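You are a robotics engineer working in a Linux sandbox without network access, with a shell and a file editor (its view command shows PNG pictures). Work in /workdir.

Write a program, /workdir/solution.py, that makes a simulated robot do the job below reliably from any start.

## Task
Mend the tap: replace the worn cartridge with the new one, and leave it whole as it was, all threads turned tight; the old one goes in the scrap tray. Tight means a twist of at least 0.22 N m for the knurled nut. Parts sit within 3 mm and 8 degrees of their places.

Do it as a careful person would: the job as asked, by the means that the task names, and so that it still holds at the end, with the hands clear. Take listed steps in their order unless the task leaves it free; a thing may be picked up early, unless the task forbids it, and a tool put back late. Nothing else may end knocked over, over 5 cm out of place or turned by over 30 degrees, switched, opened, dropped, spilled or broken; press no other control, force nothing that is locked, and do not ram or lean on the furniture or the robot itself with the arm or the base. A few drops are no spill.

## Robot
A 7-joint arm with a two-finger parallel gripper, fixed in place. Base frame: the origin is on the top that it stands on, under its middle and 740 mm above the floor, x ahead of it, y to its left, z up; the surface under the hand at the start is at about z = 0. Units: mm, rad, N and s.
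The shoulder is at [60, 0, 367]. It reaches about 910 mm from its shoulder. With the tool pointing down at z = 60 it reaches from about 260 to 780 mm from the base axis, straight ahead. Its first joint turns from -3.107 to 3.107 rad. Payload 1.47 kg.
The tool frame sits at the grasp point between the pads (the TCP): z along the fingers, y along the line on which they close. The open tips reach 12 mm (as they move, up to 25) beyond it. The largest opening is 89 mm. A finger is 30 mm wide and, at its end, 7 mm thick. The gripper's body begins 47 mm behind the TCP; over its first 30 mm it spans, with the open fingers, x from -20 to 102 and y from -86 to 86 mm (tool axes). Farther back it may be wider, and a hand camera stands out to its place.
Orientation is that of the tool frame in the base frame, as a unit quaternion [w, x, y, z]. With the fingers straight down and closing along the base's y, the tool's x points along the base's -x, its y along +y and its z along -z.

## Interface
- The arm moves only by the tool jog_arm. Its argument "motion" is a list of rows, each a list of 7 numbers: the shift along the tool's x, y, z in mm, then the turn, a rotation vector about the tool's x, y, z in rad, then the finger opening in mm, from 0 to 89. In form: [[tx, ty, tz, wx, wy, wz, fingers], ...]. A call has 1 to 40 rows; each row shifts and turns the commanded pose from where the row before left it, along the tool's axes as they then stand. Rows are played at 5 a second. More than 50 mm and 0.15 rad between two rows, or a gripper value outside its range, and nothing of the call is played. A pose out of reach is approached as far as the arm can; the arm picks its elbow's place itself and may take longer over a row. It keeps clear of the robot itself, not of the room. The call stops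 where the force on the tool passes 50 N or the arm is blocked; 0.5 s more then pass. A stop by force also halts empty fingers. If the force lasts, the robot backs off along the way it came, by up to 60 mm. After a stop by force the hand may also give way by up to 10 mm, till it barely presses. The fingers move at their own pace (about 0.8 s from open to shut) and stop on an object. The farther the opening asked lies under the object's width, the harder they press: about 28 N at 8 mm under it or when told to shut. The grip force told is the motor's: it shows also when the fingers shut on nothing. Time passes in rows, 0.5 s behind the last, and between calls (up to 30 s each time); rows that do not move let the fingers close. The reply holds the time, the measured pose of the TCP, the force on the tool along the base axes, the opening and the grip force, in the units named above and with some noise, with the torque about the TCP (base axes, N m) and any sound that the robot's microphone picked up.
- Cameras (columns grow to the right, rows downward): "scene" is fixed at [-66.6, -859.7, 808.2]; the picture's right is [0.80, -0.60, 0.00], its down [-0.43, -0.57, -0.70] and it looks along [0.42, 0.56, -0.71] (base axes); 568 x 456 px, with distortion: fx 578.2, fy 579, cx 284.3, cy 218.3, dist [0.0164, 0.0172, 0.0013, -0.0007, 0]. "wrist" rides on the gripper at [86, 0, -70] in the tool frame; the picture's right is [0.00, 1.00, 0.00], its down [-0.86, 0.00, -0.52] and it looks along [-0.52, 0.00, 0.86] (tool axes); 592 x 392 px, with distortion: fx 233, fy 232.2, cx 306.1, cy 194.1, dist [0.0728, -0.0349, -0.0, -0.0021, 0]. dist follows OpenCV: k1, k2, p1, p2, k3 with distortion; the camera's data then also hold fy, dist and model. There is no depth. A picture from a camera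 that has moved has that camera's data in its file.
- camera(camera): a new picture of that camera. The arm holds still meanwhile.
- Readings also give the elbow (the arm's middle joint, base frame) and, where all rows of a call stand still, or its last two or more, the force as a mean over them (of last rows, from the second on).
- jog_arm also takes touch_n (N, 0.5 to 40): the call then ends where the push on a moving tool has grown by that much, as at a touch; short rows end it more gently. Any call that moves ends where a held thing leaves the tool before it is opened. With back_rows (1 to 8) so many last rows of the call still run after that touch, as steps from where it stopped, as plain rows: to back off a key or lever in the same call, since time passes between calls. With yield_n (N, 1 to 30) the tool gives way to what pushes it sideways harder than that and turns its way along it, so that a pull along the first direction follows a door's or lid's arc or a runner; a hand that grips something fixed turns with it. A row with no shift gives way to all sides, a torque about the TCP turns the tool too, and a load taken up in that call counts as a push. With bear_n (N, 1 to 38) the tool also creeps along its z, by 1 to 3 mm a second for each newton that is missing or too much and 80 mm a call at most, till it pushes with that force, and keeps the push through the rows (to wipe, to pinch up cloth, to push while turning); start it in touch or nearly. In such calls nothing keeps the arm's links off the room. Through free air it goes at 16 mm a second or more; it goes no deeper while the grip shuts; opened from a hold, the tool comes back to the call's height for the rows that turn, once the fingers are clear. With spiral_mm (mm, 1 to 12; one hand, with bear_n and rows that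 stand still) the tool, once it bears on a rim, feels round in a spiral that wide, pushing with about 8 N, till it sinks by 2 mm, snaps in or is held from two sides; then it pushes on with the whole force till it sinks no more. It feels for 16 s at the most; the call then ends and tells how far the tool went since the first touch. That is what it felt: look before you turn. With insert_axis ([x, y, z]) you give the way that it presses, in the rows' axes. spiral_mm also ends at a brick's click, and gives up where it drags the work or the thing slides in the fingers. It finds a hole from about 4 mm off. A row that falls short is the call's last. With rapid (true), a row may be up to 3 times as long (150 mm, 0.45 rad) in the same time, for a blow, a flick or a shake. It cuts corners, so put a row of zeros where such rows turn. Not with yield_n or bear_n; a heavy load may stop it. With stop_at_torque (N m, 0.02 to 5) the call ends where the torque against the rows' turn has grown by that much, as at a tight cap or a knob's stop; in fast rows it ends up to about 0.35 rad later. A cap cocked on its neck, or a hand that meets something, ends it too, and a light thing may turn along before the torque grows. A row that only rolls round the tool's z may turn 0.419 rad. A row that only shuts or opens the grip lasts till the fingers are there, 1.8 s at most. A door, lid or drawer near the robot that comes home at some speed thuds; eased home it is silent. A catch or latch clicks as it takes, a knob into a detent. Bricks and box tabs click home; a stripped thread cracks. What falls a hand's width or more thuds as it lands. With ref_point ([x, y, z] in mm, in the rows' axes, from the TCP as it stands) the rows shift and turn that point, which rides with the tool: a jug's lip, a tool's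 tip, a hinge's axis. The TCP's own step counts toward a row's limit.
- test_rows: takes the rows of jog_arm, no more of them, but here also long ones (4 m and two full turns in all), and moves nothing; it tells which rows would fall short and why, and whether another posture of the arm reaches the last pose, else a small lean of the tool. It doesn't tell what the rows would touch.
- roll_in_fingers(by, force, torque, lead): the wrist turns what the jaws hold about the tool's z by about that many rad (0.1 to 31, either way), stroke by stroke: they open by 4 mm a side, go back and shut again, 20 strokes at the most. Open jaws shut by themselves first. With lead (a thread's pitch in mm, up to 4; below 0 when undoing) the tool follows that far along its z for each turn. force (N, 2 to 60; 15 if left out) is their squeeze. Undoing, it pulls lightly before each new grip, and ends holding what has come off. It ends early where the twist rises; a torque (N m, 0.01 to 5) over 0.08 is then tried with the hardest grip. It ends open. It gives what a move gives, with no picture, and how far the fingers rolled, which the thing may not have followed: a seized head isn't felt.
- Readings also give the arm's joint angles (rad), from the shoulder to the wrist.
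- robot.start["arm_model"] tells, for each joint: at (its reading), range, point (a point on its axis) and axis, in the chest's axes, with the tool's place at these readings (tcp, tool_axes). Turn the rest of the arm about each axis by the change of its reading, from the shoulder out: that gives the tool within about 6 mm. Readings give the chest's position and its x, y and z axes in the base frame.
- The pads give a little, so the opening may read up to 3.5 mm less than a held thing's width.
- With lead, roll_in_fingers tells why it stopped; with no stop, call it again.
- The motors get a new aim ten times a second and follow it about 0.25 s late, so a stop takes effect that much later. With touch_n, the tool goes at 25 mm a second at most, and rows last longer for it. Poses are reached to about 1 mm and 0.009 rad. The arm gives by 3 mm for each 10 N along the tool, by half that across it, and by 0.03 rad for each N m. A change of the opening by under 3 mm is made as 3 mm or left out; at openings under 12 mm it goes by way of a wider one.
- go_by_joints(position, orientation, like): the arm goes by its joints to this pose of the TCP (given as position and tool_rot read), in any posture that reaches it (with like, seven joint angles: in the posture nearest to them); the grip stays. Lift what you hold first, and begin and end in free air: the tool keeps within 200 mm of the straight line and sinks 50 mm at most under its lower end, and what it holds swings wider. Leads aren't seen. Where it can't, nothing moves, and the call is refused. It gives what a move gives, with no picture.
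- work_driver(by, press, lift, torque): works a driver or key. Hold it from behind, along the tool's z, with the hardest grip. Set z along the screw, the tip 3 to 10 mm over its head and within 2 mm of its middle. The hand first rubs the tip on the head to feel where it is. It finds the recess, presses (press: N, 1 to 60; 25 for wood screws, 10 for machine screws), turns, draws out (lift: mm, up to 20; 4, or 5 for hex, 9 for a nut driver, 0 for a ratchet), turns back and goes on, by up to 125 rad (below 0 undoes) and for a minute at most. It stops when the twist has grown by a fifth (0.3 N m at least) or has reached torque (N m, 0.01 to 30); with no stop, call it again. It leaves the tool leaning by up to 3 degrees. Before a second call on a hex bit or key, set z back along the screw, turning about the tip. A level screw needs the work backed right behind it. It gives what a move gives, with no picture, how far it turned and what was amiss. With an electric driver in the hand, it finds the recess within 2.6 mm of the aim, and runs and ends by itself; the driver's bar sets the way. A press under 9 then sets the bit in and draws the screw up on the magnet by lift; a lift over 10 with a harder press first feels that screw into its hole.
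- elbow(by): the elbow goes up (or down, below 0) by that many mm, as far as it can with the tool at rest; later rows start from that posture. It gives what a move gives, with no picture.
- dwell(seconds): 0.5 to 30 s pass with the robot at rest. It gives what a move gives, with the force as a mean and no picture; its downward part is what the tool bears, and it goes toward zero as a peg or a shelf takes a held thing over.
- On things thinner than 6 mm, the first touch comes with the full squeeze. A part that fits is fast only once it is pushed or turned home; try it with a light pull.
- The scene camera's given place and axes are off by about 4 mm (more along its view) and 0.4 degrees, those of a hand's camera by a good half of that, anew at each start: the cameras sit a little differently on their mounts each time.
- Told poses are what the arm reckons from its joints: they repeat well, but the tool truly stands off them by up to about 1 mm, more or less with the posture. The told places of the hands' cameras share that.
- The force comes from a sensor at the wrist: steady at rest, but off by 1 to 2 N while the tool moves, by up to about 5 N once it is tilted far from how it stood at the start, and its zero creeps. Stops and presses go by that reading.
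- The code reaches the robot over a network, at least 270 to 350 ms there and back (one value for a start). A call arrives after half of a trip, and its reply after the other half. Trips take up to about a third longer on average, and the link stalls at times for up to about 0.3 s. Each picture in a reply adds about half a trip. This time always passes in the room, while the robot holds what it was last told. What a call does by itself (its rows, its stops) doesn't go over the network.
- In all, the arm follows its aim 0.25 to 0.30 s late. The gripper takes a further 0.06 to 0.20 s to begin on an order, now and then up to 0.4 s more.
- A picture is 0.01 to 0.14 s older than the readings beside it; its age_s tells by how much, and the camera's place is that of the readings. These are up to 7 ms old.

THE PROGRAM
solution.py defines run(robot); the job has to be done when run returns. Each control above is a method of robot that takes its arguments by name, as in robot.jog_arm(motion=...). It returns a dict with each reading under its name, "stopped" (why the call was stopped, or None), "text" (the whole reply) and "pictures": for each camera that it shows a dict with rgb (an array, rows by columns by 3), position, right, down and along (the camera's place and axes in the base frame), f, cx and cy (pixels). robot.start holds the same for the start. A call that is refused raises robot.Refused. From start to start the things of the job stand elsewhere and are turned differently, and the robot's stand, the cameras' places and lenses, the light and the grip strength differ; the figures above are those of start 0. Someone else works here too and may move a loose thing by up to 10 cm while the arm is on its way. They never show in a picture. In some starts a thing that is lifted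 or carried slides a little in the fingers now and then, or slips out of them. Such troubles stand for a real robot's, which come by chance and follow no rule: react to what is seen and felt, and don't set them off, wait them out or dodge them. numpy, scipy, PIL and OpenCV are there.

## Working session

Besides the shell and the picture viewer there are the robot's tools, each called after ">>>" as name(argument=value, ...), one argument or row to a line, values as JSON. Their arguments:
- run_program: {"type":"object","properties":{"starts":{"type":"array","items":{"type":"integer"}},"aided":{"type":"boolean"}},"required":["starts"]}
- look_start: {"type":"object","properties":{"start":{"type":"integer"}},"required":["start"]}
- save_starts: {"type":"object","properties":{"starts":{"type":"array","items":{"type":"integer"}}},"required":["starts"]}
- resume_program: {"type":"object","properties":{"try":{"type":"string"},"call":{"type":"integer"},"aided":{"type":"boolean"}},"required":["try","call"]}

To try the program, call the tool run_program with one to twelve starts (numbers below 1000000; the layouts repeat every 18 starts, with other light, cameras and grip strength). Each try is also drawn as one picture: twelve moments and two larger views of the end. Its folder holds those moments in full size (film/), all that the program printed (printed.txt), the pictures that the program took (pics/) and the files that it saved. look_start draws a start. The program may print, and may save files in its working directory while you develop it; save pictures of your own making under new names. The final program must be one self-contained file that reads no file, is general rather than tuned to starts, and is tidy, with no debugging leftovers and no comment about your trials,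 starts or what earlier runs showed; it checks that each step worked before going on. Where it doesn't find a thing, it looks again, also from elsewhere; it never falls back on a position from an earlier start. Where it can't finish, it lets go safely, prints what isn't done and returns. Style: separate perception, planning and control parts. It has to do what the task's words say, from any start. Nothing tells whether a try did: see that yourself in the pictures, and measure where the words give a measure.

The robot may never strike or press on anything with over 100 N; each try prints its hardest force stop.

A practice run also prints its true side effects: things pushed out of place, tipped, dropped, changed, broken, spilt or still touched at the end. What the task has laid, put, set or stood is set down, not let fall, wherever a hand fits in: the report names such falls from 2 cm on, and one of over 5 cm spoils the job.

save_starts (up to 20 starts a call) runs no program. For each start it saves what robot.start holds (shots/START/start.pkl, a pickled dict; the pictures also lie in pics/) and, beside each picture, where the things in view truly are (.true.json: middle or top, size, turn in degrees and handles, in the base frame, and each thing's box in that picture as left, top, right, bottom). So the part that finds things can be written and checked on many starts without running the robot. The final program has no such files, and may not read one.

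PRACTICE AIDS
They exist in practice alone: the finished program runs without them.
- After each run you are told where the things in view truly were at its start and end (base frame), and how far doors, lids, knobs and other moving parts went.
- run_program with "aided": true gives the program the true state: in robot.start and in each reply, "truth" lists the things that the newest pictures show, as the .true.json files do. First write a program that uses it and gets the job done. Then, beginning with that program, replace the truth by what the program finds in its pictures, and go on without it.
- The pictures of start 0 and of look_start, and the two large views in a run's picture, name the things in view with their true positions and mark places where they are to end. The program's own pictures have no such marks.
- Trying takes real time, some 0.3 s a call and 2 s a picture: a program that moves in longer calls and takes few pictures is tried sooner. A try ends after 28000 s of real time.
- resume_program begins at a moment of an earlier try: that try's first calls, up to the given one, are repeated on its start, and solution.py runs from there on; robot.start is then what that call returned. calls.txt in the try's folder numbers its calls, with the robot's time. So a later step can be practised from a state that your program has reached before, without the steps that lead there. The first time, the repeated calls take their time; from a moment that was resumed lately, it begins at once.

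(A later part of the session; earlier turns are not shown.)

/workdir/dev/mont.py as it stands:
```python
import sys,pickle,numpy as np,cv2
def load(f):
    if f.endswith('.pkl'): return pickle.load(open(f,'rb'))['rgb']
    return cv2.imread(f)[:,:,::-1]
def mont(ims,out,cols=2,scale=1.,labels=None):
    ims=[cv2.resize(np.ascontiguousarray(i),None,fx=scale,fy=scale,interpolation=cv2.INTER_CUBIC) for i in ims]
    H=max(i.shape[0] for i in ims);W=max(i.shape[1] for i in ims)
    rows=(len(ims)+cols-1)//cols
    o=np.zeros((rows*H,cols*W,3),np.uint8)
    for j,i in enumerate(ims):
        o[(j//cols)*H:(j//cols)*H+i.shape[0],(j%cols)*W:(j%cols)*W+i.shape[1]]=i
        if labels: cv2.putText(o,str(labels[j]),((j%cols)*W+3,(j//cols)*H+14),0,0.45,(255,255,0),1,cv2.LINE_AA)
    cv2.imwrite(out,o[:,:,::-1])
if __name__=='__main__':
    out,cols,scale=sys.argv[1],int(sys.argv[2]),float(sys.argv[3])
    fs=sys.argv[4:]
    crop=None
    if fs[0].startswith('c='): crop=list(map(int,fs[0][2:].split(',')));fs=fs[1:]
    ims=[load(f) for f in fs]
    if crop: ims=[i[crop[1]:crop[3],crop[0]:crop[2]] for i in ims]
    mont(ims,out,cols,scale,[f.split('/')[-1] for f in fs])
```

```bash
cd /workdir; cat src/d_plan.py src/e_arm.py
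```

```text
# ======================================================================================
# Planning
# ======================================================================================

SHOULDER = np.array([60.0, 0.0, 367.0])
WRIST_HEIGHT, WRIST_OFFSET, ARM_LENGTH = 247.0, 76.0, 632.0
NEAREST_REACH = 200.0
MARGIN = 30.0                           # a hand that is farther from everything counts as clear


@dataclass(frozen=True)
class Block:
    """A box with rounded edges that stands for a known thing."""
    pose: Pose
    half: tuple
    rounding: float = 0.0

    @staticmethod
    def rod(start, end, radius):
        along = end - start
        turn = Rotation.align_vectors([along], [UP])[0].as_matrix()
        return Block(Pose((start + end) / 2, turn), (0, 0, np.linalg.norm(along) / 2), radius)

    def distance(self, points):
        beyond = np.abs(self.pose.local(points)) - self.half
        return np.linalg.norm(np.maximum(beyond, 0), axis=-1) + np.minimum(beyond.max(-1), 0) - self.rounding


def fixture_blocks(tap):
    """The board, the tap's body and the spout."""
    spout = (tap @ Pose.of(0, 0, 0, SPOUT_YAW)).at(SPOUT_LINE)
    return [Block(tap, (BOARD_HALF[0], BOARD_HALF[1] + 12, BOARD_TOP + 4)),
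            Block.rod(tap.p, tap.at([0, 0, 75]), 27.0),
            *(Block.rod(start, end, 12.0) for start, end in zip(spout, spout[1:]))]


def part_blocks(part, pose):
    if part in CARTRIDGES:
        return [Block.rod(pose.at([0, 0, 12]), pose.at([0, 0, 30]), 17.0), Block.rod(pose.p, pose.at([0, 0, 60]), 7.0)]
    rounding = part.height / 2
    blocks = [Block(pose @ Pose.of(0, 0, rounding), (part.radius - rounding,) * 2 + (0,), rounding)]
    if part is HANDLE:
        blocks.append(Block.rod(pose.at([0, 0, 20]), pose.at([68, 0, 23]), 10.0))
    return blocks


def part_points(part):
    """Points on the underside of a part."""
    foot = circle([0, 0, 0], part.radius, "grey", 8).points
    return np.concatenate([foot, np.linspace([30, 0, 20], [75, 0, 22], 4)]) if part is HANDLE else foot


def tray_blocks(tray):
    return [Block(tray, (*TRAY_HALF, TRAY_RIM))]


def hand_points(opening):
    """Points all over the hand, in its own frame."""
    side, tip = opening / 2, np.interp(opening, [33, 70, 89], [25.5, 19, 13])
    boxes = [((-38, 38), (-53, 53), (60, 130)), ((-22, 22), (-53, 53), (47, 60)),
             ((-57, -38), (-25, 25), (85, 125)), ((75, 105), (-45, 45), (60, 105)),
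             ((38, 75), (-25, 25), (85, 105)), ((-42, 42), (-42, 42), (130, 260))]
    for sign in (-1, 1):
        boxes += [((-12, 12), (sign * side, sign * (side + 9)), (-tip, 15)),
                  ((-15, 15), (sign * side, sign * (side + 28)), (15, 45)),
                  ((-18, 18), (sign * side, sign * (side + 44)), (45, 72))]
    grids = (np.meshgrid(*(np.linspace(low, high, int(abs(high - low) / 20) + 2) for low, high in box)) for box in boxes)
    return np.concatenate([np.stack(grid, -1).reshape(-1, 3) for grid in grids])


class Space:
    """The room over the table; a cell is empty once a camera has seen the table through it."""
    STEP = 12.0
    OVERHANG = 10       # layers in which a thing may stand out over empty cells

    def __init__(self):
        axes = np.arange(-600, 960, self.STEP), np.arange(-900, 900, self.STEP), np.arange(1, 25) * self.STEP
        self.cells = np.stack(np.meshgrid(*axes, indexing="ij"), -1).astype(np.float32)
        self.empty = np.zeros(self.cells.shape[:3], bool)
        self._distances = None

    def carve(self, view, tap):
        """Takes in a view; the board and the tray are low, so they count like the table."""
        low = (view.table | view.red).astype(np.uint8)
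        board = tap.at([[x * BOARD_HALF[0], y * BOARD_HALF[1], BOARD_TOP]
                        for x in np.linspace(-1, 1, 5) for y in np.linspace(-1, 1, 9)])
        pixels = view.project(board[view.shows(board)])
        if len(pixels) > 2:
            cv2.fillConvexPoly(low, cv2.convexHull(pixels.round().astype(np.int32)), 1)
        low = np.pad(low, 1)
        index = np.nonzero(~self.empty)
        cells = self.cells[index]
        column, row = np.clip(view.project(cells).round() + 1, 0, np.array(low.shape[::-1]) - 1).astype(int).T
        sight = view.camera.p - cells
        self.empty[index] = (low[row, column] > 0) & (sight[:, 2] > 0.5 * np.hypot(sight[:, 0], sight[:, 1]))
        self._distances = None

    def explain(self, blocks, margin=22.0):
        """Leaves the cells round known things to their blocks."""
        index = np.nonzero(~self.empty)
        self.empty[index] = np.min([block.distance(self.cells[index]) for block in blocks], 0) < margin
        self._distances = None

    def distance(self, points):
        """How far the points are from all that may be there."""
        if self._distances is None:
            layers = np.arange(self.empty.shape[2] + 5)
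            heights = np.where(self.empty.any(-1), self.empty.argmax(-1), self.empty.shape[2])
            taken = layers < ndimage.grey_closing(heights, 3)[..., None]
            taken[..., :self.OVERHANG] |= ~self.empty[..., :self.OVERHANG]
            taken = ndimage.binary_opening(taken, np.ones((2, 2, 1)))
            self._distances = (ndimage.distance_transform_edt(~taken) - 0.7) * self.STEP
        index = (points - self.cells[0, 0, 0]) / self.STEP
        return ndimage.map_coordinates(self._distances, np.moveaxis(index, -1, 0), order=1, mode="nearest")


def heading(point):
    return np.arctan2(point[1] - SHOULDER[1], point[0] - SHOULDER[0])


def radius_of(point):
    return np.hypot(*(point - SHOULDER)[:2])


def polar(direction, radius, height):
    return np.array([SHOULDER[0] + radius * np.cos(direction), SHOULDER[1] + radius * np.sin(direction), height])


def wrist_roll(hand):
    """About where the last joint stands for a hand pose."""
    return wrap(heading(hand.p) - hand.yaw)


def overreach(hand):
    """By how much a hand pose is too far for the arm."""
    wrist = hand.at(UP * WRIST_HEIGHT) - SHOULDER
    along = wrist @ hand.R[:, 2]
    return np.hypot(np.linalg.norm(wrist - along * hand.R[:, 2]) - WRIST_OFFSET, along) - ARM_LENGTH


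def in_reach(hand):
    return overreach(hand) < 0 and radius_of(hand.at(UP * WRIST_HEIGHT)) > NEAREST_REACH


def drawn_in(hand, nearest=0.0):
    """The pose, shifted toward or from the arm's axis until the arm reaches it."""
    outward = polar(heading(hand.p), 1, 0) - polar(0, 0, 0)
    hand = hand.shifted(outward * max(nearest - radius_of(hand.p), 0))
    while overreach(hand) > 0 and radius_of(hand.p) > 300:
        hand = hand.shifted(-outward * (overreach(hand) + 0.5))
    return hand


def at_height(hand, height):
    return hand.shifted(UP * (height - hand.p[2]))


def line(start, goal, step):
    """Poses on the straight way."""
    turn, lean = wrap(goal.yaw - start.yaw), goal.pitch - start.pitch
    count = int(np.ceil(max(np.linalg.norm(goal.p - start.p) / step, (abs(turn) + abs(lean)) / 0.125, 1)))
    return [Pose.of(*(start.p + share * (goal.p - start.p)), start.yaw + share * turn, start.pitch + share * lean)
            for share in np.arange(1, count + 1) / count]


def sweep(start, roll, goal, height):
    """Poses on a level arc round the arm's axis; the hand turns the way that its last joint allows."""
    swing, lean = wrap(heading(goal.p) - heading(start.p)), goal.pitch - start.pitch
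    near, far = radius_of(start.p), radius_of(goal.p)
    turn = swing + roll - wrist_roll(goal)
    turn += wrap(goal.yaw - start.yaw - turn)
    count = int(np.ceil(max(np.hypot(far - near, swing * max(near, far)) / 35, (abs(turn) + abs(lean)) / 0.125, 1)))
    return [drawn_in(Pose.of(*polar(heading(start.p) + share * swing, near + share * (far - near), height),
                             start.yaw + share * turn, start.pitch + share * lean))
            for share in np.arange(count + 1) / count]


def grasp_pose(part, place, yaw, pitch=0.0):
    """The hand on a part that stands at place; it leans about the middle of its pads."""
    return Pose.of(*place.at(UP * (part.hold - 18)), yaw, pitch) @ Pose.of(0, 0, 18)


class Planner:
    """Knows where things are, and chooses hand poses and ways that keep clear of them."""
    YAWS = np.radians(np.arange(0, 360, 15))
    LEANS = (0.0, 0.12, -0.12, 0.22, -0.22, 0.35, -0.35)
    TRAVEL_HEIGHTS = (150.0, 175.0, 200.0, 240.0, 290.0, 345.0)

    def __init__(self):
        self.space = Space()
        self.tap = self.tray = None
        self.places = {}        # of the parts that are not in the hand
        self.strangers = []     # blocks for unknown things that were felt

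    def home(self, part):
        return self.tap.shifted(UP * part.home)

    def on_tap(self, place):
        return np.hypot(*(place.p - self.tap.p)[:2]) < 15 and place.p[2] > 60

    def in_tray(self, point, margin=0.0):
        return self.tray is not None and np.all(np.abs(self.tray.local(point)[:2]) < TRAY_HALF - margin)

    def ground(self, point):
        """The height that a loose part stands at."""
        if np.all(np.abs(self.tap.local(point)[:2]) < BOARD_HALF):
            return BOARD_TOP
        return TRAY_FLOOR if self.in_tray(point) else 0.0

    def blocks(self, without=None):
        blocks = fixture_blocks(self.tap) + self.strangers + (tray_blocks(self.tray) if self.tray else [])
        return blocks + [block for part, place in self.places.items() if part is not without
                         for block in part_blocks(part, place)]

    def crowding(self, hands, points, blocks):
        """A cost that is 0 where the points, riding with the hand poses, are clear of everything."""
        points = np.array([hand.at(points) for hand in hands])
        unseen = np.clip(1 - self.space.distance(points) / MARGIN, 0, 1)
        known = np.min([block.distance(points) for block in blocks], 0) if blocks else np.full(unseen.shape, MARGIN)
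        costs = unseen ** 2 + np.clip(1 - known / MARGIN, 0, 1) ** 2 + 10 * np.clip(8 - known, 0, 10)
        return costs.sum(1).max()

    def cost(self, hand, points, blocks):
        """How bad it is to bring the hand down to a pose."""
        if not in_reach(hand):
            return np.inf
        way = [hand.shifted(UP * lift) for lift in (0, 35, 70)]
        return self.crowding(way, points, blocks) + roll_cost(hand) + 40 * abs(hand.pitch)

    def tap_pose(self, part, yaws):
        """The hand on a part that sits on the tap, with the best of the yaws from the lever."""
        hands = [grasp_pose(part, self.home(part), self.tap.yaw + yaw) for yaw in yaws]
        return min(hands, key=lambda hand: self.cost(hand, hand_points(part.opening), []))

    def grasps(self, part):
        """Hand poses for a loose part, the best first."""
        place, points, blocks = self.places[part], hand_points(part.opening), self.blocks(without=part)
        yaws = place.yaw + (np.array([0, np.pi]) if part is HANDLE else self.YAWS)

        def cost(hand):
            fitting = at_height(self.tap @ place.inverse() @ hand, part.home + part.hold)
            keyed = part in (HANDLE, NEW)
            return self.cost(hand, points, blocks) + keyed * min(self.cost(fitting, points, []), 20)
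        return ranked([grasp_pose(part, place, yaw, lean) for yaw in yaws for lean in self.LEANS], cost)

    def parkings(self, part, held):
        """Hand poses that stand a held part on free table near the tap, the best first."""
        spots = level_grid(self.tap.p, 420, 20.0, 12.0).reshape(-1, 3)
        blocks = self.blocks()
        room = np.min([self.space.distance(spots)] + [block.distance(spots) for block in blocks], 0)
        outward = np.hypot(*(spots - SHOULDER).T[:2])
        worth = (np.linalg.norm(spots - self.tap.p, axis=1) + 6 * np.clip(95 - room, 0, None)
                 + 3 * np.clip(np.abs(outward - 460) - 170, 0, None))
        points = np.concatenate([hand_points(part.opening), held.at(part_points(part))])
        hands = {}
        for index in np.argsort(worth)[:25]:
            for yaw in self.YAWS[::2]:
                hands[Pose.of(*spots[index, :2], 0, yaw) @ upright(held).inverse()] = worth[index]
        return ranked(hands, lambda hand: self.cost(hand, points, blocks) + hands[hand] / 50)

    def scrappings(self, held):
        """Hand poses that stand the held cartridge in the tray, the best first."""
        points, blocks = hand_points(WORN.opening), self.blocks()
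        hands = {}
        for x in (-1, 0, 1):
            for y in (-1, 0, 1):
                spot = self.tray.at([*(TRAY_HALF - 32) * [x, y], TRAY_FLOOR])
                for yaw in self.YAWS[::2]:
                    for lean in self.LEANS[:5]:
                        hands[Pose.of(*spot, yaw, lean) @ upright(held).inverse()] = abs(x) + abs(y)
        return ranked(hands, lambda hand: self.cost(hand, points, blocks) + hands[hand])

    def route(self, start, roll, goal, points):
        """The lowest clear way: straight up, across, and down to the goal."""
        blocks = self.blocks() if self.tap else []
        ways = []
        for height in self.TRAVEL_HEIGHTS[0 if self.tap else -1:]:
            height = max(height, goal.p[2], min(start.p[2], 180))
            across = sweep(start, roll, goal, height)
            ways.append((self.crowding(across[2:-2] or across, points, blocks) + height / 25, across))
        across = min(ways, key=lambda way: way[0])[1]
        up = [drawn_in(pose) for pose in line(start, at_height(start, across[0].p[2]), 25.0)]
        down = [drawn_in(pose) for pose in line(at_height(goal, across[0].p[2]), goal, 25.0)]
        return up + across[1:] + down

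    def lookout(self, point, height, roll=0.0):
        """A hand pose from which the camera shows a point and what is round it."""
        return drawn_in(Pose.of(*point[:2], height, heading(point) - roll), nearest=260.0)


def roll_cost(hand):
    roll = abs(wrist_roll(hand))
    return 0.2 * roll + 60 * max(roll - 2.4, 0) ** 2


def upright(held):
    """A part's pose in the hand, without the turn about its own axis."""
    return Pose.of(*held.p, 0, np.arctan2(held.R[0, 2], held.R[2, 2]))


def ranked(hands, cost):
    costs = {hand: cost(hand) for hand in hands}
    return sorted((hand for hand in costs if np.isfinite(costs[hand])), key=costs.get)


# ======================================================================================
# Control
# ======================================================================================

FLIP = np.array([1.0, -1.0, -1.0])      # between the hand's axes and the robot's tool axes


class Trouble(Exception):
    """A step did not work."""


class Dropped(Trouble):
    """The held part has left the fingers."""

    def __init__(self, part):
        super().__init__(f"the {part.name} slipped out of the fingers")
        self.part = part


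class Arm:
    """Moves the hand between poses, and notices when it is stopped or loses what it holds."""

    def __init__(self, robot):
        self.robot = robot
        self.opening = 89.0
        self.holding = None
        self.sounds = []
        self._note(robot.start)
        self.mount = self.pose.inverse() @ told_camera(robot.start["pictures"]["wrist"])

    def _note(self, reply):
        w, x, y, z = reply["tool_rot"]
        self.pose = Pose(np.array(reply["position"], float), Rotation.from_quat([x, y, z, w]).as_matrix() * FLIP)
        self.gap = reply["finger_gap"]
        self.roll = reply["joint angles"][6]
        self.stopped = reply["stopped"] or ""
        if reply.get("heard"):
            self.sounds.append(str(reply["heard"]))
        if self.holding and ("left the tool" in self.stopped or self.gap < 0.7 * self.holding.width):
            part, self.holding = self.holding, None
            raise Dropped(part)
        return self.stopped

    def heard(self, sound):
        """Whether that sound came since the last time of asking."""
        sounds, self.sounds = self.sounds, []
        return any(sound in text for text in sounds)

    def look(self, camera="wrist"):
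        picture = self.robot.camera(camera=camera)["pictures"][camera]
        return View(picture, self.pose @ self.mount, self.pose) if camera == "wrist" else View(picture, told_camera(picture))

    def _rows(self, poses):
        rows, before = [], self.pose
        for pose in poses:
            step = before.inverse() @ pose
            turn = Rotation.from_matrix(step.R).as_rotvec()
            rows.append([*map(float, step.p * FLIP), *map(float, turn * FLIP), self.opening])
            before = pose
        return rows

    def _play(self, rows, **options):
        for first in range(0, len(rows), 40):
            if self._note(self.robot.jog_arm(motion=rows[first:first + 40], **options)):
                break
        return self.stopped

    def _still(self, count=1):
        return [[0, 0, 0, 0, 0, 0, self.opening]] * count

    def reaches(self, poses):
        sparse = poses[::-1][::int(np.ceil(len(poses) / 30))][::-1]
        return not self.robot.test_rows(motion=self._rows(sparse)).get("would fall short")

    def follow(self, poses):
        """Goes through the poses and comes to rest."""
        steps, before = [], self.pose
        for pose in poses:
            steps += line(before, pose, 45.0)
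            before = pose
        if self._play(self._rows(steps) + self._still()):
            raise Trouble(f"the arm was {self.stopped}")

    def move(self, goal, step=30.0):
        self.follow(line(self.pose, goal, step))

    def rise(self, by, step=20.0):
        self.follow([drawn_in(pose) for pose in line(self.pose, self.pose.shifted(UP * by), step)])

    def feel(self, goal, touch, step=5.0, **options):
        """Goes straight toward the goal until it touches something; tells whether it did."""
        return bool(self._play(self._rows(line(self.pose, goal, step)) + self._still(), touch_n=touch, **options))

    def settle(self, goal, tolerance=0.35):
        """Creeps the last bit onto a pose."""
        for _ in range(5):
            miss = goal.p - self.pose.p
            if np.hypot(*miss[:2]) < tolerance and abs(miss[2]) < 0.8 and abs(wrap(goal.yaw - self.pose.yaw)) < 0.012:
                break
            self.move(goal)

    def fingers(self, opening):
        self.opening = float(opening)
        self._play(self._still())

    def grip(self, part):
        """Shuts the fingers on a part."""
        self.fingers(0)
        self._play(self._still(2))
        if abs(self.gap - part.width + 1.5) > 3.5:
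            raise Trouble(f"the fingers did not close on the {part.name}")
        self.holding = part

    def release(self, opening):
        self.holding = None
        self.fingers(opening)

    def press(self, force):
        """Pushes down with the fingertips, and lifts them off again."""
        self._play(self._still(10), bear_n=force)
        self._play(self._rows(line(self.pose, self.pose.shifted(UP * 10), 5.0)) + self._still())

    def wiggle(self, turn):
        """Turns the held part about the hand's axis while it bears lightly on what is under it."""
        count = int(np.ceil(abs(turn) / 0.02))
        self._play([[0, 0, 0, 0, 0, -turn / count, self.opening]] * count, bear_n=5, yield_n=1.5, stop_at_torque=0.3)

    def feel_round(self):
        """Lets a held part that bears on a rim find its way in."""
        self._play(self._still(5), bear_n=9, spiral_mm=3)

    def screw(self, turn, force, torque):
        """Turns the nut between the jaws, clockwise if turn is above 0; returns why it stopped."""
        lead = float(np.sign(turn) * THREAD_PITCH)
        return self._note(self.robot.roll_in_fingers(by=turn, force=force, torque=torque, lead=lead))
```

```bash
cd /workdir; cat src/f_job.py
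```

```text
# ======================================================================================
# The job
# ======================================================================================

SURE, FAINT = 0.55, 0.35    # support from which a part counts as seen: anywhere, and where it is expected
TRIES = 5


class Job:
    def __init__(self, robot):
        self.robot = robot
        self.arm = Arm(robot)
        self.plan = Planner()
        self.views = []             # recent ones of the wrist camera
        self.held = None            # pose of the held part in the hand
        self.gripped = None         # the same as a free fit told it when the part was gripped

    # ---------------------------------------------------------------- looking and going

    def look(self):
        view = self.arm.look()
        self.views = self.views[-7:] + [view]
        if self.plan.tap and view.hand.p[2] > 130:
            self.plan.space.carve(view, self.plan.tap)
        return view

    def route(self, goal):
        points = hand_points(self.arm.gap)
        if self.arm.holding:
            points = np.concatenate([points, self.held.at(part_points(self.arm.holding))])
        return self.plan.route(self.arm.pose, self.arm.roll, goal, points)

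    def travel(self, goal):
        self.arm.follow(self.route(goal))

    def above(self, hand):
        """The pose over a hand pose from which it is looked at and approached."""
        return drawn_in(at_height(hand, max(hand.p[2] + 55, 150)))

    def choose(self, hands):
        """The first of the hand poses that the arm can get to."""
        for hand in hands[:12]:
            if self.arm.reaches(self.route(self.above(hand)) + [hand]):
                return hand
        raise Trouble("the arm reaches no fitting pose")

    def descend(self, hand):
        if self.arm.feel(hand, touch=7):
            raise Trouble("something is in the hand's way")

    def survey(self):
        """Finds the tap and the tray, sets the camera right and maps the room."""
        self.plan = Planner()
        scene = self.arm.look("scene")
        board = find_board(scene) or self.seek(find_board)
        side = np.sign(wrist_roll(board))
        views = []
        for x, y, z, yaw in ((20, 0, 345, 0), (60, 130, 345, 1.3), (90, -130, 345, 2.4), (0, 0, 250, 1.4), (0, 0, 195, 0)):
            hand = Pose.of(*board.at([x, y * side, z]), board.yaw + side * yaw)
            self.travel(drawn_in(hand, nearest=280.0 if z > 300 else 0.0))
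            views.append(self.look())
        dots, score = find_dots(views[-2:], board.p, 45, HANDLE.home + DOT_HEIGHT)
        flipped = abs(wrap(dots.yaw - board.yaw)) > np.pi / 2
        tap, mount, support = calibrate(views, Pose.of(*dots.p[:2], 0, board.yaw + np.pi * flipped), self.arm.mount)
        if score < 0.12 or support < SURE:
            raise Trouble("the tap was not made out")
        self.arm.mount, self.plan.tap = mount, tap
        self.plan.places = {part: self.plan.home(part) for part in (HANDLE, DOME, NUT, WORN)}
        self.plan.tray = find_tray(scene)
        for view in [scene] + views:
            self.plan.space.carve(view, tap)
        self.plan.space.explain(self.plan.blocks())
        self.spot(NEW, views, tap.p, 420)

    def seek(self, finder):
        """Looks over the whole table, with both cameras, for the board or the tray."""
        start = heading(self.arm.pose.p)
        for direction in sorted(np.arange(-1.6, 1.7, 0.8), key=lambda direction: abs(direction - start)):
            self.travel(self.plan.lookout(polar(direction, 430, 0), 345, roll=2.4))
            found = finder(self.look()) or finder(self.arm.look("scene"))
            if found:
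                return found
        raise Trouble("the tap or the tray was not found")

    def spot(self, part, views, centre, reach):
        """Notes where the views show a loose part; tells whether they do."""
        found = []
        for view in views:
            place, support = find_part(view, part, centre, reach, 0.0)
            if place is None or support < SURE or self.plan.ground(place.p):
                for ground in (TRAY_FLOOR, BOARD_TOP):
                    place, support = find_part(view, part, centre, reach, ground)
                    if place is not None and self.plan.ground(place.p) == ground and support >= SURE:
                        break
                else:
                    continue
            found.append((support / np.linalg.norm(view.camera.p - place.p), place))
        if found:
            self.plan.places[part] = max(found, key=lambda entry: entry[0])[1]
            self.plan.space.explain(part_blocks(part, self.plan.places[part]))
        return bool(found)

    def search(self, part):
        """Finds a loose part: round where it was last seen, then all round the tap."""
        centres = [self.plan.places[part].p] if part in self.plan.places else []
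        stations = [(centre, 200, roll) for centre in centres for roll in (0.0, 2.2, -2.2)]
        stations += [(self.plan.tap.at([x, y, 0]), 290, roll) for roll in (0.0, 2.2)
                     for x, y in ((0, 0), (150, 180), (150, -180), (-100, -200), (-100, 200), (330, 0))]
        for centre, height, roll in stations:
            self.travel(self.plan.lookout(centre, height, roll))
            if self.spot(part, [self.look()], centre, height):
                return
        self.plan.places.pop(part, None)
        raise Trouble(f"the {part.name} was not found")

    def see_lug(self):
        """Looks straight down on the new cartridge to see which way its lug points."""
        for roll in (0.0, 2.0, -2.0):
            hand = Pose.of(*self.plan.places[NEW].p[:2], 190, heading(self.plan.places[NEW].p) - roll)
            self.travel(drawn_in(hand @ Pose.of(-self.arm.mount.p[0], 0, 0), nearest=240.0))
            view = self.look()
            if not self.spot(NEW, [view], self.plan.places[NEW].p, 130):
                self.search(NEW)
                continue
            place, score = find_lug([view], self.plan.places[NEW])
            self.plan.places[NEW] = place
            if score > 0.25:
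                return
        raise Trouble("the lug of the new cartridge was not seen")

    def note_grip(self, part, place):
        """Shuts the fingers on a part that stands at about place, and sees how it lies in them."""
        self.arm.grip(part)
        del self.plan.places[part]
        view = self.look()
        centred = place.shifted(-view.hand.R[:, 1] * view.hand.local(place.at(UP * part.hold))[1])
        seen, support = fit_part(view, part, centred, STANDING)
        place = seen if support >= FAINT and not self.plan.on_tap(place) else centred
        self.held = view.hand.inverse() @ place
        self.gripped = view.hand.inverse() @ fit_part(view, part, place, IN_FINGERS)[0]
        return view

    def check_hold(self):
        """Sees whether the held part has slid in the fingers; returns its pose, and whether that was seen."""
        part, view = self.arm.holding, self.look()
        seen, support = fit_part(view, part, view.hand @ self.gripped, IN_FINGERS, reaches=(8, 5, 2.5, 1.5))
        seen = view.hand.inverse() @ seen
        slide = seen @ self.gripped.inverse()
        sure = support >= FAINT and part is not WORN
        if sure and (np.linalg.norm(seen.p - self.gripped.p) > 1.5 or slide.tilt > 0.035):
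            self.held, self.gripped = slide @ self.held, seen
        return view.hand @ self.held, sure

    # ---------------------------------------------------------------- taking and setting down

    def take_loose(self, part):
        """Picks up a part that stands on the table."""
        if part not in self.plan.places:
            self.search(part)
        if part is NEW:
            self.see_lug()
        for _ in range(TRIES):
            hand = self.choose(self.plan.grasps(part))
            self.arm.fingers(part.opening)
            self.travel(self.above(hand))
            if self.close_in(part, hand):
                self.note_grip(part, self.plan.places[part])
                self.arm.rise(40, step=8.0)
                return
        raise Trouble(f"the {part.name} does not stay in its place")

    def close_in(self, part, hand):
        """Brings the open fingers down round a part, looking on the way; False if it has moved."""
        for lift in (part.height + 28 - part.hold + 20, 0.0, None):
            before = self.plan.places[part]
            view = self.look()
            place, support = fit_part(view, part, before, STANDING)
            if support < FAINT or np.linalg.norm(place.p - before.p) > 8:
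                self.arm.move(self.above(hand))
                if not self.spot(part, [self.look()], before.p, 150):
                    self.search(part)
                if part is NEW:
                    self.see_lug()
                return False
            self.plan.places[part] = place
            hand = grasp_pose(part, place, hand.yaw + wrap(place.yaw - before.yaw), hand.pitch)
            if lift is not None:
                self.descend(hand.shifted(UP * lift))
        self.arm.settle(hand, tolerance=0.7)
        return True

    def reach_round(self, part, yaws):
        """Brings the open fingers down round a part on the tap."""
        hand = at_height(self.plan.tap_pose(part, yaws), self.plan.places[part].p[2] + part.hold)
        self.arm.fingers(part.opening)
        self.travel(self.above(hand))
        self.descend(hand)
        self.arm.settle(hand)

    def take_from_tap(self, part, yaws):
        self.reach_round(part, yaws)
        return self.note_grip(part, self.plan.places[part])

    def set_down(self, hand):
        """Lowers the held part until it bears, and lets go; False if it meets something too soon."""
        part = self.arm.holding
        self.arm.feel(hand.shifted(UP * 20), touch=5)
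        for _ in range(4):
            height = self.arm.pose.p[2]
            if not self.arm.feel(hand.shifted(-UP * 10), touch=3.5, step=1.5) or height - self.arm.pose.p[2] < 1.5:
                break
        place, seen = self.check_hold()
        ground = self.plan.ground(place.p)
        if place.p[2] - ground - part.radius * np.sin(place.tilt) > (5 if seen else 22):
            self.arm.move(self.above(hand))
            return False
        self.plan.places[part] = Pose.of(*place.p[:2], ground, place.yaw)
        self.arm.release(part.opening)
        self.arm.rise(part.height + 45 - part.hold)
        return True

    def park(self):
        """Stands the held part on free table."""
        part = self.arm.holding
        for _ in range(TRIES):
            hand = self.choose(self.plan.parkings(part, self.held))
            spot = (hand @ self.held).p
            self.travel(self.above(hand))
            view = self.look()
            self.plan.tray = find_tray(view, spot, 250, 3.0) or self.plan.tray
            for other, place in list(self.plan.places.items()):
                if not self.plan.on_tap(place) and np.linalg.norm(place.p - spot) < 200:
                    self.spot(other, [view], place.p, 120)
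            if min(block.distance(spot) for block in self.plan.blocks()) < part.radius + 25:
                continue
            if self.set_down(hand):
                return
            self.plan.strangers.append(Block.rod(spot, spot + 20 * UP, 30.0))
        raise Trouble(f"no room was found for the {part.name}")

    def recover(self, trouble):
        """Gets the hand free and learns where the part that it had is now."""
        if isinstance(trouble, Dropped):
            self.arm.fingers(trouble.part.opening)
            self.retrieve(trouble.part)
        elif self.arm.holding:
            self.lift_clear()
            self.park()
        else:
            self.arm.fingers(max(self.arm.opening, self.arm.gap + 15) if self.arm.gap < 70 else self.arm.opening)
            self.arm.rise(max(200 - self.arm.pose.p[2], 10))

    def retrieve(self, part):
        """Finds a part that has fallen from the hand, on the tap or on the table."""
        hand = self.arm.pose
        self.arm.rise(max(190 - hand.p[2], 10))
        off_axis = np.hypot(*(hand.p - self.plan.tap.p)[:2])
        self.plan.places[part] = at_height(hand, 0)
        view = self.look()
        if off_axis < 40:
            fits = [fit_part(view, part, self.plan.tap.shifted(UP * height), ASKEW, reaches=(8, 5, 2.5, 1.5))
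                    for height in (part.rest, part.entry, part.entry + 12)]
            place, support = max(fits, key=lambda fit: fit[1])
            if support >= SURE and self.plan.on_tap(place):
                self.plan.places[part] = at_height(self.plan.tap, place.p[2])
                return
        if self.spot(part, [view], hand.p, 200):
            return
        if off_axis < 10 and part is WORN:
            self.plan.places[part] = self.plan.home(part)
        else:
            self.search(part)

    def attempt(self, step, *parts):
        """Does a step, and does it again after each mishap."""
        trouble = None
        for _ in range(TRIES):
            try:
                if trouble:
                    self.recover(trouble)
                return step(*parts)
            except Trouble as error:
                trouble = error
                print(f"Mishap: {trouble}.")
        raise trouble

    # ---------------------------------------------------------------- the steps

    def is_on_tap(self, part):
        return part in self.plan.places and self.plan.on_tap(self.plan.places[part])

    def pull_off(self, part):
        """Pulls the handle or the dome off the tap and parks it."""
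        if not self.is_on_tap(part):
            return
        fast = self.plan.places[part].p[2] == part.home
        view = self.take_from_tap(part, (0, np.pi) if part is HANDLE else (np.pi / 2, -np.pi / 2))
        if fast:
            self.plan.tap = at_height(Pose((view.hand @ self.held).p, self.plan.tap.R), 0)
        if fast and part is DOME:
            seen, support = fit_part(view, part, self.plan.home(part), STANDING)
            bias = view.hand.R.T @ (seen.p - self.plan.home(part).p)
            if support >= SURE and np.linalg.norm(bias) < 3:
                self.arm.mount = self.arm.mount.shifted(-bias)
                self.gripped = self.gripped.shifted(-bias)
        self.arm.rise(18, step=1.5)
        self.lift_clear()
        self.park()

    def lift_clear(self):
        self.arm.rise(max(147 - (self.arm.pose @ self.held).p[2], 5), step=5.0)

    def unscrew(self):
        """Turns the nut off the tap and parks it."""
        if not self.is_on_tap(NUT):
            return
        self.reach_round(NUT, self.plan.YAWS)
        self.arm.opening = 0.0
        for _ in range(8):
            if "come off" in self.arm.screw(-2 * np.pi, force=30, torque=1.0):
                break
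        else:
            raise Trouble("the nut does not come off")
        place, _ = fit_part(self.look(), NUT, at_height(self.plan.tap, self.arm.pose.p[2] - NUT.hold), ON_AXIS)
        self.note_grip(NUT, place)
        self.lift_clear()
        self.park()

    def scrap(self):
        """Takes the worn cartridge to the scrap tray."""
        if self.is_on_tap(WORN):
            self.take_from_tap(WORN, self.plan.YAWS)
            self.arm.rise(45, step=3.0)
        elif WORN in self.plan.places and self.plan.in_tray(self.plan.places[WORN].p):
            return
        else:
            self.take_loose(WORN)
        self.plan.tray = self.plan.tray or self.seek(find_tray)
        for _ in range(TRIES):
            hand = self.choose(self.plan.scrappings(self.held))
            self.travel(self.above(hand))
            self.plan.tray = find_tray(self.look(), self.plan.tray.p, 180, 2.0) or self.seek(find_tray)
            if self.plan.in_tray((hand @ self.held).p, margin=26) and self.set_down(hand):
                return
        raise Trouble("the worn cartridge could not be set down in the tray")

    def put_on(self, part):
        """Fetches a part and lowers it onto the tap; ends with the open fingers round it."""
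        if self.is_on_tap(part):
            if self.plan.places[part].p[2] < part.rest + 1.8:
                return self.reach_round(part, (0, np.pi))
            self.take_from_tap(part, (0, np.pi))
            self.lift_clear()
            self.park()
        self.take_loose(part)
        if self.held.tilt > 0.05:
            self.park()
            self.take_loose(part)
        if part in (NUT, DOME):
            yaw = self.plan.tap_pose(part, self.plan.YAWS).yaw + self.held.yaw
        else:
            yaw = self.plan.places.get(NEW, self.plan.tap).yaw

        def hand_for(height):
            return Pose.of(*self.plan.tap.p[:2], height, yaw) @ self.held.inverse()
        self.travel(hand_for(max(part.entry + 15, 147 * (part is not NEW))))
        self.check_hold()
        if self.held.tilt > 0.05:
            raise Trouble(f"the {part.name} has tilted in the fingers")
        self.arm.settle(at_height(hand_for(0), self.arm.pose.p[2]), tolerance=1.0)
        self.descend(hand_for(part.entry + 7))
        self.check_hold()
        self.arm.settle(hand_for(part.entry + 7))
        place = self.sink(part)
        self.plan.places[part] = Pose.of(*self.plan.tap.p[:2], part.rest, place.yaw)
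        self.arm.release(part.opening)

    def sink(self, part):
        """Lowers the held part until it rests on the tap, easing it in where it catches."""
        turns = [0.06, -0.12, 0.18, -0.24, 0.3, -0.36] if part in (HANDLE, NEW) else []
        rounds = 2
        while True:
            way = (self.arm.pose @ self.held).p[2] - part.rest + 4
            self.arm.feel(self.arm.pose.shifted(-UP * way), touch=9, step=1.0, yield_n=1.5)
            place, _ = self.check_hold()
            above = place.p[2] - part.rest
            if above < 1.8:
                return place
            if turns and (part is HANDLE or above < 10):
                self.arm.wiggle(turns.pop(0) * (1 if part is HANDLE else 1.6))
            elif rounds:
                rounds -= 1
                self.arm.feel_round()
            else:
                raise Trouble(f"the {part.name} does not go onto the tap")

    def height_on_tap(self, part):
        """How far above its home the picture shows a part on the tap."""
        place, support = fit_part(self.look(), part, at_height(self.plan.places[part], part.home), ON_AXIS,
                                  reaches=(8, 5, 2.5, 1.5))
        if support < FAINT:
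            raise Trouble(f"the {part.name} is not seen on the tap")
        self.plan.places[part] = place
        return place.p[2] - part.home

    def fit_cartridge(self):
        self.put_on(NEW)
        self.arm.rise(50)

    def fit_nut(self):
        self.put_on(NUT)
        self.arm.settle(Pose.of(*self.plan.tap.at(UP * (NUT.rest + NUT.hold)), self.arm.pose.yaw))
        for _ in range(8):
            stop = self.arm.screw(2 * np.pi, force=20, torque=NUT_TORQUE)
            if stop:
                break
        self.arm.fingers(NUT.opening)
        if self.height_on_tap(NUT) > 1.2 or "rose to the torque" not in stop:
            raise Trouble("the nut is not tight")
        self.arm.rise(50)

    def press_on(self, part):
        """Puts the dome or the handle on and presses it home with the fingertips."""
        self.put_on(part)
        self.arm.rise(part.height + 38 - part.hold)
        self.arm.fingers(14 if part is HANDLE else 28)
        over = Pose.of(*self.plan.tap.at(UP * (part.rest + part.height + 32)), self.arm.pose.yaw)
        self.arm.heard("snap")
        for force in (24, 30, 36):
            self.arm.move(over)
            self.arm.settle(over, tolerance=0.7)
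            self.arm.feel(over.shifted(-UP * 14), touch=3, step=1.5)
            self.arm.press(force)
            self.arm.rise(12)
            if self.arm.heard("snap"):
                break
        self.arm.fingers(part.opening)
        if self.height_on_tap(part) > 0.9:
            raise Trouble(f"the {part.name} did not snap home")

    def run(self):
        self.attempt(self.survey)
        self.attempt(self.pull_off, HANDLE)
        self.attempt(self.pull_off, DOME)
        self.attempt(self.unscrew)
        self.attempt(self.scrap)
        self.attempt(self.fit_cartridge)
        self.attempt(self.fit_nut)
        self.attempt(self.press_on, DOME)
        self.attempt(self.press_on, HANDLE)
        self.arm.rise(80)


def run(robot):
    Job(robot).run()
```

```bash
cd /workdir; cat dev/hook.py dev/lib.py dev/t10.py dev/t13.py; ls runs | tail -20
```

```text
import builtins as _b, pickle as _pk, sys as _sys, time as _time, traceback as _tb
np.set_printoptions(precision=1, suppress=True, linewidth=200)
_log = open('log.txt', 'w')
def _p(*a): _b.print(*a, file=_log, flush=True)
def print(*a): _p('PRINT', *a); _b.print(*a)
_S = dict(n=0, truth={}, t=0, depth=0, calls=0, job=None)
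_NAMES = {'handle': 'tap handle'}
def _true(part):
    t = _S['truth'].get(_NAMES.get(part.name, part.name))
    if not t: return None
    c = np.array(t['centre'], float); y = np.radians(t['yaw'] - 90); f = np.array([np.cos(y), np.sin(y), 0])
    c -= f * (27.5 if part is HANDLE else 1.5 if part in CARTRIDGES else 0); c[2] -= part.height / 2
    return Pose.of(*c, y), t['tilt']
def _err(part, pose):
    t = _true(part)
    if t is None or pose is None: return ''
    return 'err %s %.0fdeg tilt %s' % (_S['job'].arm.pose.R.T @ (pose.p - t[0].p), np.degrees(wrap(pose.yaw - t[0].yaw)), t[1])
_note0 = Arm._note
def _note(self, reply):
    _S['t'] = reply['t']; _S['last'] = reply
    if reply['stopped']: _p('  ' * _S['depth'] + '| stop:', reply['stopped'].replace('the force on the tool changed by as much as was asked','TOUCH').split(';')[0][:70], np.array(reply['position']), np.array(reply['contact_force']), reply['finger_gap'])
    if reply.get('heard') : _p('  ' * _S['depth'] + '| heard:', reply['heard'])
    return _note0(self, reply)
Arm._note = _note
_look0 = Arm.look
def _look(self, camera='wrist'):
    f = _sys._getframe(1)
    while f.f_code.co_name in ('look', '<listcomp>', '_w'): f = f.f_back
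    rep = self.robot.camera(camera=camera); rb = self.robot; self.robot = type('R', (), dict(camera=lambda s, camera: rep))(); v = _look0(self, camera); self.robot = rb; _S['n'] += 1
    _S['truth'] = {t['name']: t for t in rep.get('truth') or []}
    d = dict(rep['pictures'][camera]); d['rgb'] = cv2.imencode('.png', np.asarray(d['rgb']))[1]
    j = _S['job']
    d.update(hand=(self.pose.p, self.pose.R), camera=(v.camera.p, v.camera.R), truth=rep.get('truth'), gap=self.gap, holding=self.holding and self.holding.name,
             tap=j.plan.tap and (j.plan.tap.p, j.plan.tap.R), places={k.name: (q.p, q.R) for k, q in j.plan.places.items()}, held=j.held and (j.held.p, j.held.R))
    _pk.dump(d, open('%03d_%s.pkl' % (_S['n'], f.f_code.co_name), 'wb'))
    return v
Arm.look = _look
_fit0 = fit_part
def fit_part(view, part, pose, spread, **k):
    r = _fit0(view, part, pose, spread, **k)
    if _sys._getframe(1).f_code.co_name != '<listcomp>' and _sys._getframe(1).f_code.co_name != 'find_part':
        _p('  ' * _S['depth'] + '| #%d fit' % _S['n'], part.name, 'sup %.2f' % r[1], 'moved', r[0].p - pose.p, 'tilt %.1f' % np.degrees(r[0].tilt), _err(part, r[0]))
    return r
_find0 = find_part
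def find_part(view, part, *a):
    r = _find0(view, part, *a); _p('  ' * _S['depth'] + '| #%d find' % _S['n'], part.name, a[1:], 'sup %.2f' % r[1], r[0] and r[0].p, _err(part, r[0])); return r
_lug0 = find_lug
def find_lug(*a):
    r = _lug0(*a); _p('  ' * _S['depth'] + '| #%d lug %.2f' % (_S['n'], r[1]), _err(NEW, r[0])); return r
def _show(x):
    if isinstance(x, Pose): return '%s y%.0f p%.0f r%.1f' % (x.p, np.degrees(x.yaw), np.degrees(x.pitch), wrist_roll(x))
    return x.name if isinstance(x, Part) else repr(x)[:30] if isinstance(x, (bool, float, str, int)) else ''
def _wrap(cls, name):
    fn = getattr(cls, name)
    def _w(self, *a, **k):
        if cls is Job: _S['job'] = self
        _p('  ' * _S['depth'] + '%s t=%.0f' % (name, _S['t']), *map(_show, a)); _S['depth'] += 1
        try:
            r = fn(self, *a, **k)
            if _show(r): _p('  ' * _S['depth'] + '->', _show(r))
            if name == 'note_grip': _p('  ' * _S['depth'] + 'held', _show(self.held), 'gap', self.arm.gap)
            if name == 'travel' and abs(self.arm.roll - wrist_roll(self.arm.pose)) > 0.5: _p('  ' * _S['depth'] + 'ROLL', self.arm.roll, _S['last']['elbow'])
            return r
        except Exception as e:
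            _p('  ' * _S['depth'] + 'RAISED', type(e).__name__, e); raise
        finally: _S['depth'] -= 1
    setattr(cls, name, _w)
for _n, _f in list(vars(Job).items()):
    if callable(_f) and _n not in ('__init__', 'look', 'route', 'above', 'descend', 'is_on_tap', 'attempt'): _wrap(Job, _n)
for _n in ('wiggle', 'feel_round', 'press'): _wrap(Arm, _n)
_run0 = run
def run(robot):
    try: _run0(robot)
    except Exception: _p(_tb.format_exc()); _b.print('EXC', _tb.format_exc()[-250:])
    _b.print('t', _S['t'], 'looks', _S['n'], 'cpu %.0f' % _time.process_time())
import pickle,json,time,sys,glob,re
sys.path.insert(0,'dev')
from mont import mont
exec(''.join(open(f).read() for f in sorted(glob.glob('src/[a-d]_*.py'))))
np.set_printoptions(precision=2,suppress=True,linewidth=200)
def L(f): return pickle.load(open(f,'rb'))
NOM=Pose(np.array([85.6,0.2,70.6]),Rotation.from_rotvec(np.radians([109.7,-109.7,-30.57])).as_matrix())
def V(f,mount=None):
    d=L(f)
    if d['rgb'].ndim<3: d['rgb']=cv2.imdecode(d['rgb'],1)
    hand=Pose(*d['hand']) if 'hand' in d else Pose(d['tcp'],d['R']*[1,-1,-1])
    cam=hand@mount if mount is not None else Pose(*d['camera']) if 'camera' in d else told_camera(d) if d['f']>400 else hand@NOM
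    v=View(d,cam,hand); v.truth={t['name']:t for t in d.get('truth') or []}; v.d=d; v.f=f
    return v
def show(view,pose,outlines,size=70,scale=4,edges=None,centre=None):
    c=view.project(pose.at(np.mean(np.concatenate([o.points for o in outlines]),0)) if centre is None else centre).round().astype(int)
    M=np.array([[scale,0,-(c[0]-size)*scale],[0,scale,-(c[1]-size)*scale]],float)
    im=cv2.warpAffine(view.rgb.astype(np.uint8),M,(2*size*scale,2*size*scale),flags=cv2.INTER_CUBIC)
    for o in outlines:
        for p in view.project(pose.at(o.points)): cv2.circle(im,tuple(np.round((M@[*p,1])*16).astype(int)),16,(255,0,255),-1,cv2.LINE_AA,4)
    if edges is not None:
        for p,w in zip(edges.pixels,edges.weights):
            if w>0: cv2.circle(im,tuple(np.round((M@[*p,1])*16).astype(int)),14,(0,255,255),-1,cv2.LINE_AA,4)
    return im
PARTS={'tap handle':HANDLE,'dome cover':DOME,'knurled nut':NUT,'worn cartridge':WORN,'new cartridge':NEW}
def true(v,part):
    t=v.truth.get([k for k in PARTS if PARTS[k] is part][0])
    if not t: return None
    c=np.array(t['centre'],float); y=np.radians(t['yaw']-90); f=np.array([np.cos(y),np.sin(y),0])
    c-=f*(27.5 if part is HANDLE else 1.5 if part in CARTRIDGES else 0); c[2]-=part.height/2
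    return Pose.of(*c,y)
def pic(run,n): return V(glob.glob('runs/%s/%03d_*.pkl'%(run,n))[0])
exec(open('dev/lib.py').read())
ims=[]
for a in sys.argv[1:]:
    run,n,part=a.split(':'); part=globals()[part]
    v=pic(run,int(n)); p=true(v,part)
    if p is None: print(a,'no truth'); continue
    q,s=fit_part(v,part,p,IN_FINGERS); ol=part_outlines(part,q.local(v.camera.p)); e=Edges(v,q,ol,1.5)
    im=show(v,q,ol,55,4,e); cv2.putText(im,'%s %.2f'%(a,s),(4,16),0,0.6,(255,255,0),1); ims.append(im)
mont(ims,'/tmp/m.png',4,1)
import re,glob,sys,collections,numpy as np
np.set_printoptions(precision=1,suppress=True)
D=collections.defaultdict(list)
for f in glob.glob('runs/%s/log.txt'%sys.argv[1]):
    ctx=''; 
    for l in open(f):
        m=re.match(r'\s*(\w+) t=',l)
        if m: ctx=m.group(1); k=0
        m=re.search(r'fit (.*) sup (\S+) moved \[(.*?)\] tilt (\S+) err \[(.*?)\] (\S+)deg tilt (\S+)',l)
        if m and float(m.group(7))<2:
            k+=1; D[m.group(1),ctx,k if ctx in('note_grip','close_in') else 0].append([float(m.group(2)),float(m.group(4)),*map(float,m.group(5).split())])
for k in sorted(D):
    a=np.array(D[k]); print(k,len(a),'sup min %.2f med %.2f'%(a[:,0].min(),np.median(a[:,0])),'tilt med %.1f max %.1f'%(np.median(a[:,1]),a[:,1].max()),'err',np.median(a[:,2:],0),'sd',a[:,2:].std(0))
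022_start14
022_start4
023_start10
023_start14
023_start2
023_start4
023_start5
023_start8
024_start10
024_start14
024_start2
024_start4
024_start5
024_start8
025_start0
025_start1
025_start12
025_start15
025_start16
025_start3
```

```bash
cd /workdir; for f in runs/02[0-5]*/log.txt; do n=$(grep -c "PRINT Mishap" $f); echo "$f $n"; grep "PRINT Mishap" $f | cut -c1-110; done; ls runs/025_start1 | head -80; cat runs/025_start1/printed.txt | tail
```

```text
runs/020_start0/log.txt 0
runs/020_start1/log.txt 0
runs/020_start11/log.txt 0
runs/020_start12/log.txt 0
runs/020_start15/log.txt 0
runs/020_start16/log.txt 0
runs/020_start2/log.txt 0
runs/020_start3/log.txt 0
runs/020_start6/log.txt 0
runs/020_start7/log.txt 0
runs/020_start8/log.txt 0
runs/020_start9/log.txt 0
runs/021_start14/log.txt 0
runs/021_start4/log.txt 0
runs/022_start14/log.txt 0
runs/022_start4/log.txt 0
runs/023_start10/log.txt 0
runs/023_start14/log.txt 0
runs/023_start2/log.txt 0
runs/023_start4/log.txt 0
runs/023_start5/log.txt 0
runs/023_start8/log.txt 0
runs/024_start10/log.txt 7
PRINT Mishap: the handle slipped out of the fingers.
PRINT Mishap: the knurled nut slipped out of the fingers.
PRINT Mishap: the knurled nut does not stay in its place.
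PRINT Mishap: the knurled nut does not stay in its place.
PRINT Mishap: the knurled nut does not stay in its place.
PRINT Mishap: the knurled nut does not stay in its place.
PRINT Mishap: the knurled nut was not found.
runs/024_start14/log.txt 5
PRINT Mishap: the knurled nut is not seen on the tap.
PRINT Mishap: the knurled nut is not seen on the tap.
PRINT Mishap: the knurled nut is not seen on the tap.
PRINT Mishap: the knurled nut is not seen on the tap.
PRINT Mishap: the knurled nut is not seen on the tap.
runs/024_start2/log.txt 5
PRINT Mishap: the knurled nut is not seen on the tap.
PRINT Mishap: the knurled nut is not seen on the tap.
PRINT Mishap: the knurled nut is not seen on the tap.
PRINT Mishap: the knurled nut is not seen on the tap.
PRINT Mishap: the knurled nut is not seen on the tap.
runs/024_start4/log.txt 7
PRINT Mishap: the knurled nut is not seen on the tap.
PRINT Mishap: the knurled nut is not seen on the tap.
PRINT Mishap: the arm was stopped in row 2: the held thing left the tool; the commanded pose is now the measur
PRINT Mishap: the arm was stopped in row 2: the held thing left the tool; the commanded pose is now the measur
PRINT Mishap: the arm was stopped in row 2: the held thing left the tool; the commanded pose is now the measur
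PRINT Mishap: the arm was stopped in row 2: the held thing left the tool; the commanded pose is now the measur
PRINT Mishap: the arm was stopped in row 2: the held thing left the tool; the commanded pose is now the measur
runs/024_start5/log.txt 5
PRINT Mishap: the knurled nut is not seen on the tap.
PRINT Mishap: the knurled nut is not seen on the tap.
PRINT Mishap: the knurled nut is not seen on the tap.
PRINT Mishap: the knurled nut is not seen on the tap.
PRINT Mishap: the knurled nut is not seen on the tap.
runs/024_start8/log.txt 6
PRINT Mishap: the worn cartridge slipped out of the fingers.
PRINT Mishap: the knurled nut is not seen on the tap.
PRINT Mishap: the knurled nut is not seen on the tap.
PRINT Mishap: the knurled nut is not seen on the tap.
PRINT Mishap: the knurled nut is not seen on the tap.
PRINT Mishap: the knurled nut is not seen on the tap.
runs/025_start0/log.txt 3
PRINT Mishap: the knurled nut is not seen on the tap.
PRINT Mishap: the arm was stopped in row 2: the held thing left the tool; the commanded pose is now the measur
PRINT Mishap: the arm was stopped in row 2: the held thing left the tool; the commanded pose is now the measur
runs/025_start1/log.txt 5
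PRINT Mishap: the worn cartridge slipped out of the fingers.
PRINT Mishap: the worn cartridge was not found.
PRINT Mishap: the worn cartridge was not found.
PRINT Mishap: the worn cartridge was not found.
PRINT Mishap: the worn cartridge was not found.
runs/025_start12/log.txt 1
PRINT Mishap: the handle has tilted in the fingers.
runs/025_start15/log.txt 6
PRINT Mishap: the handle slipped out of the fingers.
PRINT Mishap: the handle was not found.
PRINT Mishap: the dome cover slipped out of the fingers.
PRINT Mishap: the worn cartridge slipped out of the fingers.
PRINT Mishap: the arm was stopped in row 2: the held thing left the tool; the commanded pose is now the measur
PRINT Mishap: the arm was stopped in row 1: the held thing left the tool; the commanded pose is now the measur
runs/025_start16/log.txt 0
runs/025_start3/log.txt 5
PRINT Mishap: the new cartridge slipped out of the fingers.
PRINT Mishap: the new cartridge was not found.
PRINT Mishap: the new cartridge was not found.
PRINT Mishap: the new cartridge was not found.
PRINT Mishap: the new cartridge was not found.
001_survey.pkl
002_survey.pkl
003_survey.pkl
004_survey.pkl
005_survey.pkl
006_survey.pkl
007_note_grip.pkl
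008_park.pkl
009_check_hold.pkl
010_note_grip.pkl
011_park.pkl
012_check_hold.pkl
013_unscrew.pkl
014_note_grip.pkl
015_park.pkl
016_check_hold.pkl
017_note_grip.pkl
018_retrieve.pkl
019_search.pkl
020_search.pkl
021_search.pkl
022_search.pkl
023_close_in.pkl
024_close_in.pkl
025_close_in.pkl
026_search.pkl
027_search.pkl
028_search.pkl
029_search.pkl
030_close_in.pkl
031_close_in.pkl
032_search.pkl
033_search.pkl
034_search.pkl
035_search.pkl
036_close_in.pkl
037_close_in.pkl
038_search.pkl
039_search.pkl
040_search.pkl
041_search.pkl
042_search.pkl
043_search.pkl
044_search.pkl
045_search.pkl
046_search.pkl
047_search.pkl
048_search.pkl
049_search.pkl
050_search.pkl
051_search.pkl
052_search.pkl
053_search.pkl
054_search.pkl
055_search.pkl
056_search.pkl
057_search.pkl
058_search.pkl
059_search.pkl
060_search.pkl
061_search.pkl
062_search.pkl
063_search.pkl
064_search.pkl
065_search.pkl
066_search.pkl
067_search.pkl
068_search.pkl
069_search.pkl
070_search.pkl
071_search.pkl
072_search.pkl
073_search.pkl
074_search.pkl
075_search.pkl
076_search.pkl
077_search.pkl
078_close_in.pkl
079_close_in.pkl
080_search.pkl
Mishap: the worn cartridge was not found.
EXC f.search(part)
    ~~~~~~~~~~~^^^^^^
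  File "solution.py", line 1442, in _w
    r = fn(self, *a, **k)
  File "solution.py", line 1040, in search
    raise Trouble(f"the {part.name} was not found")
<run_path>.Trouble: the worn cartridge was not found

t 766.5 looks 94 cpu 66
```

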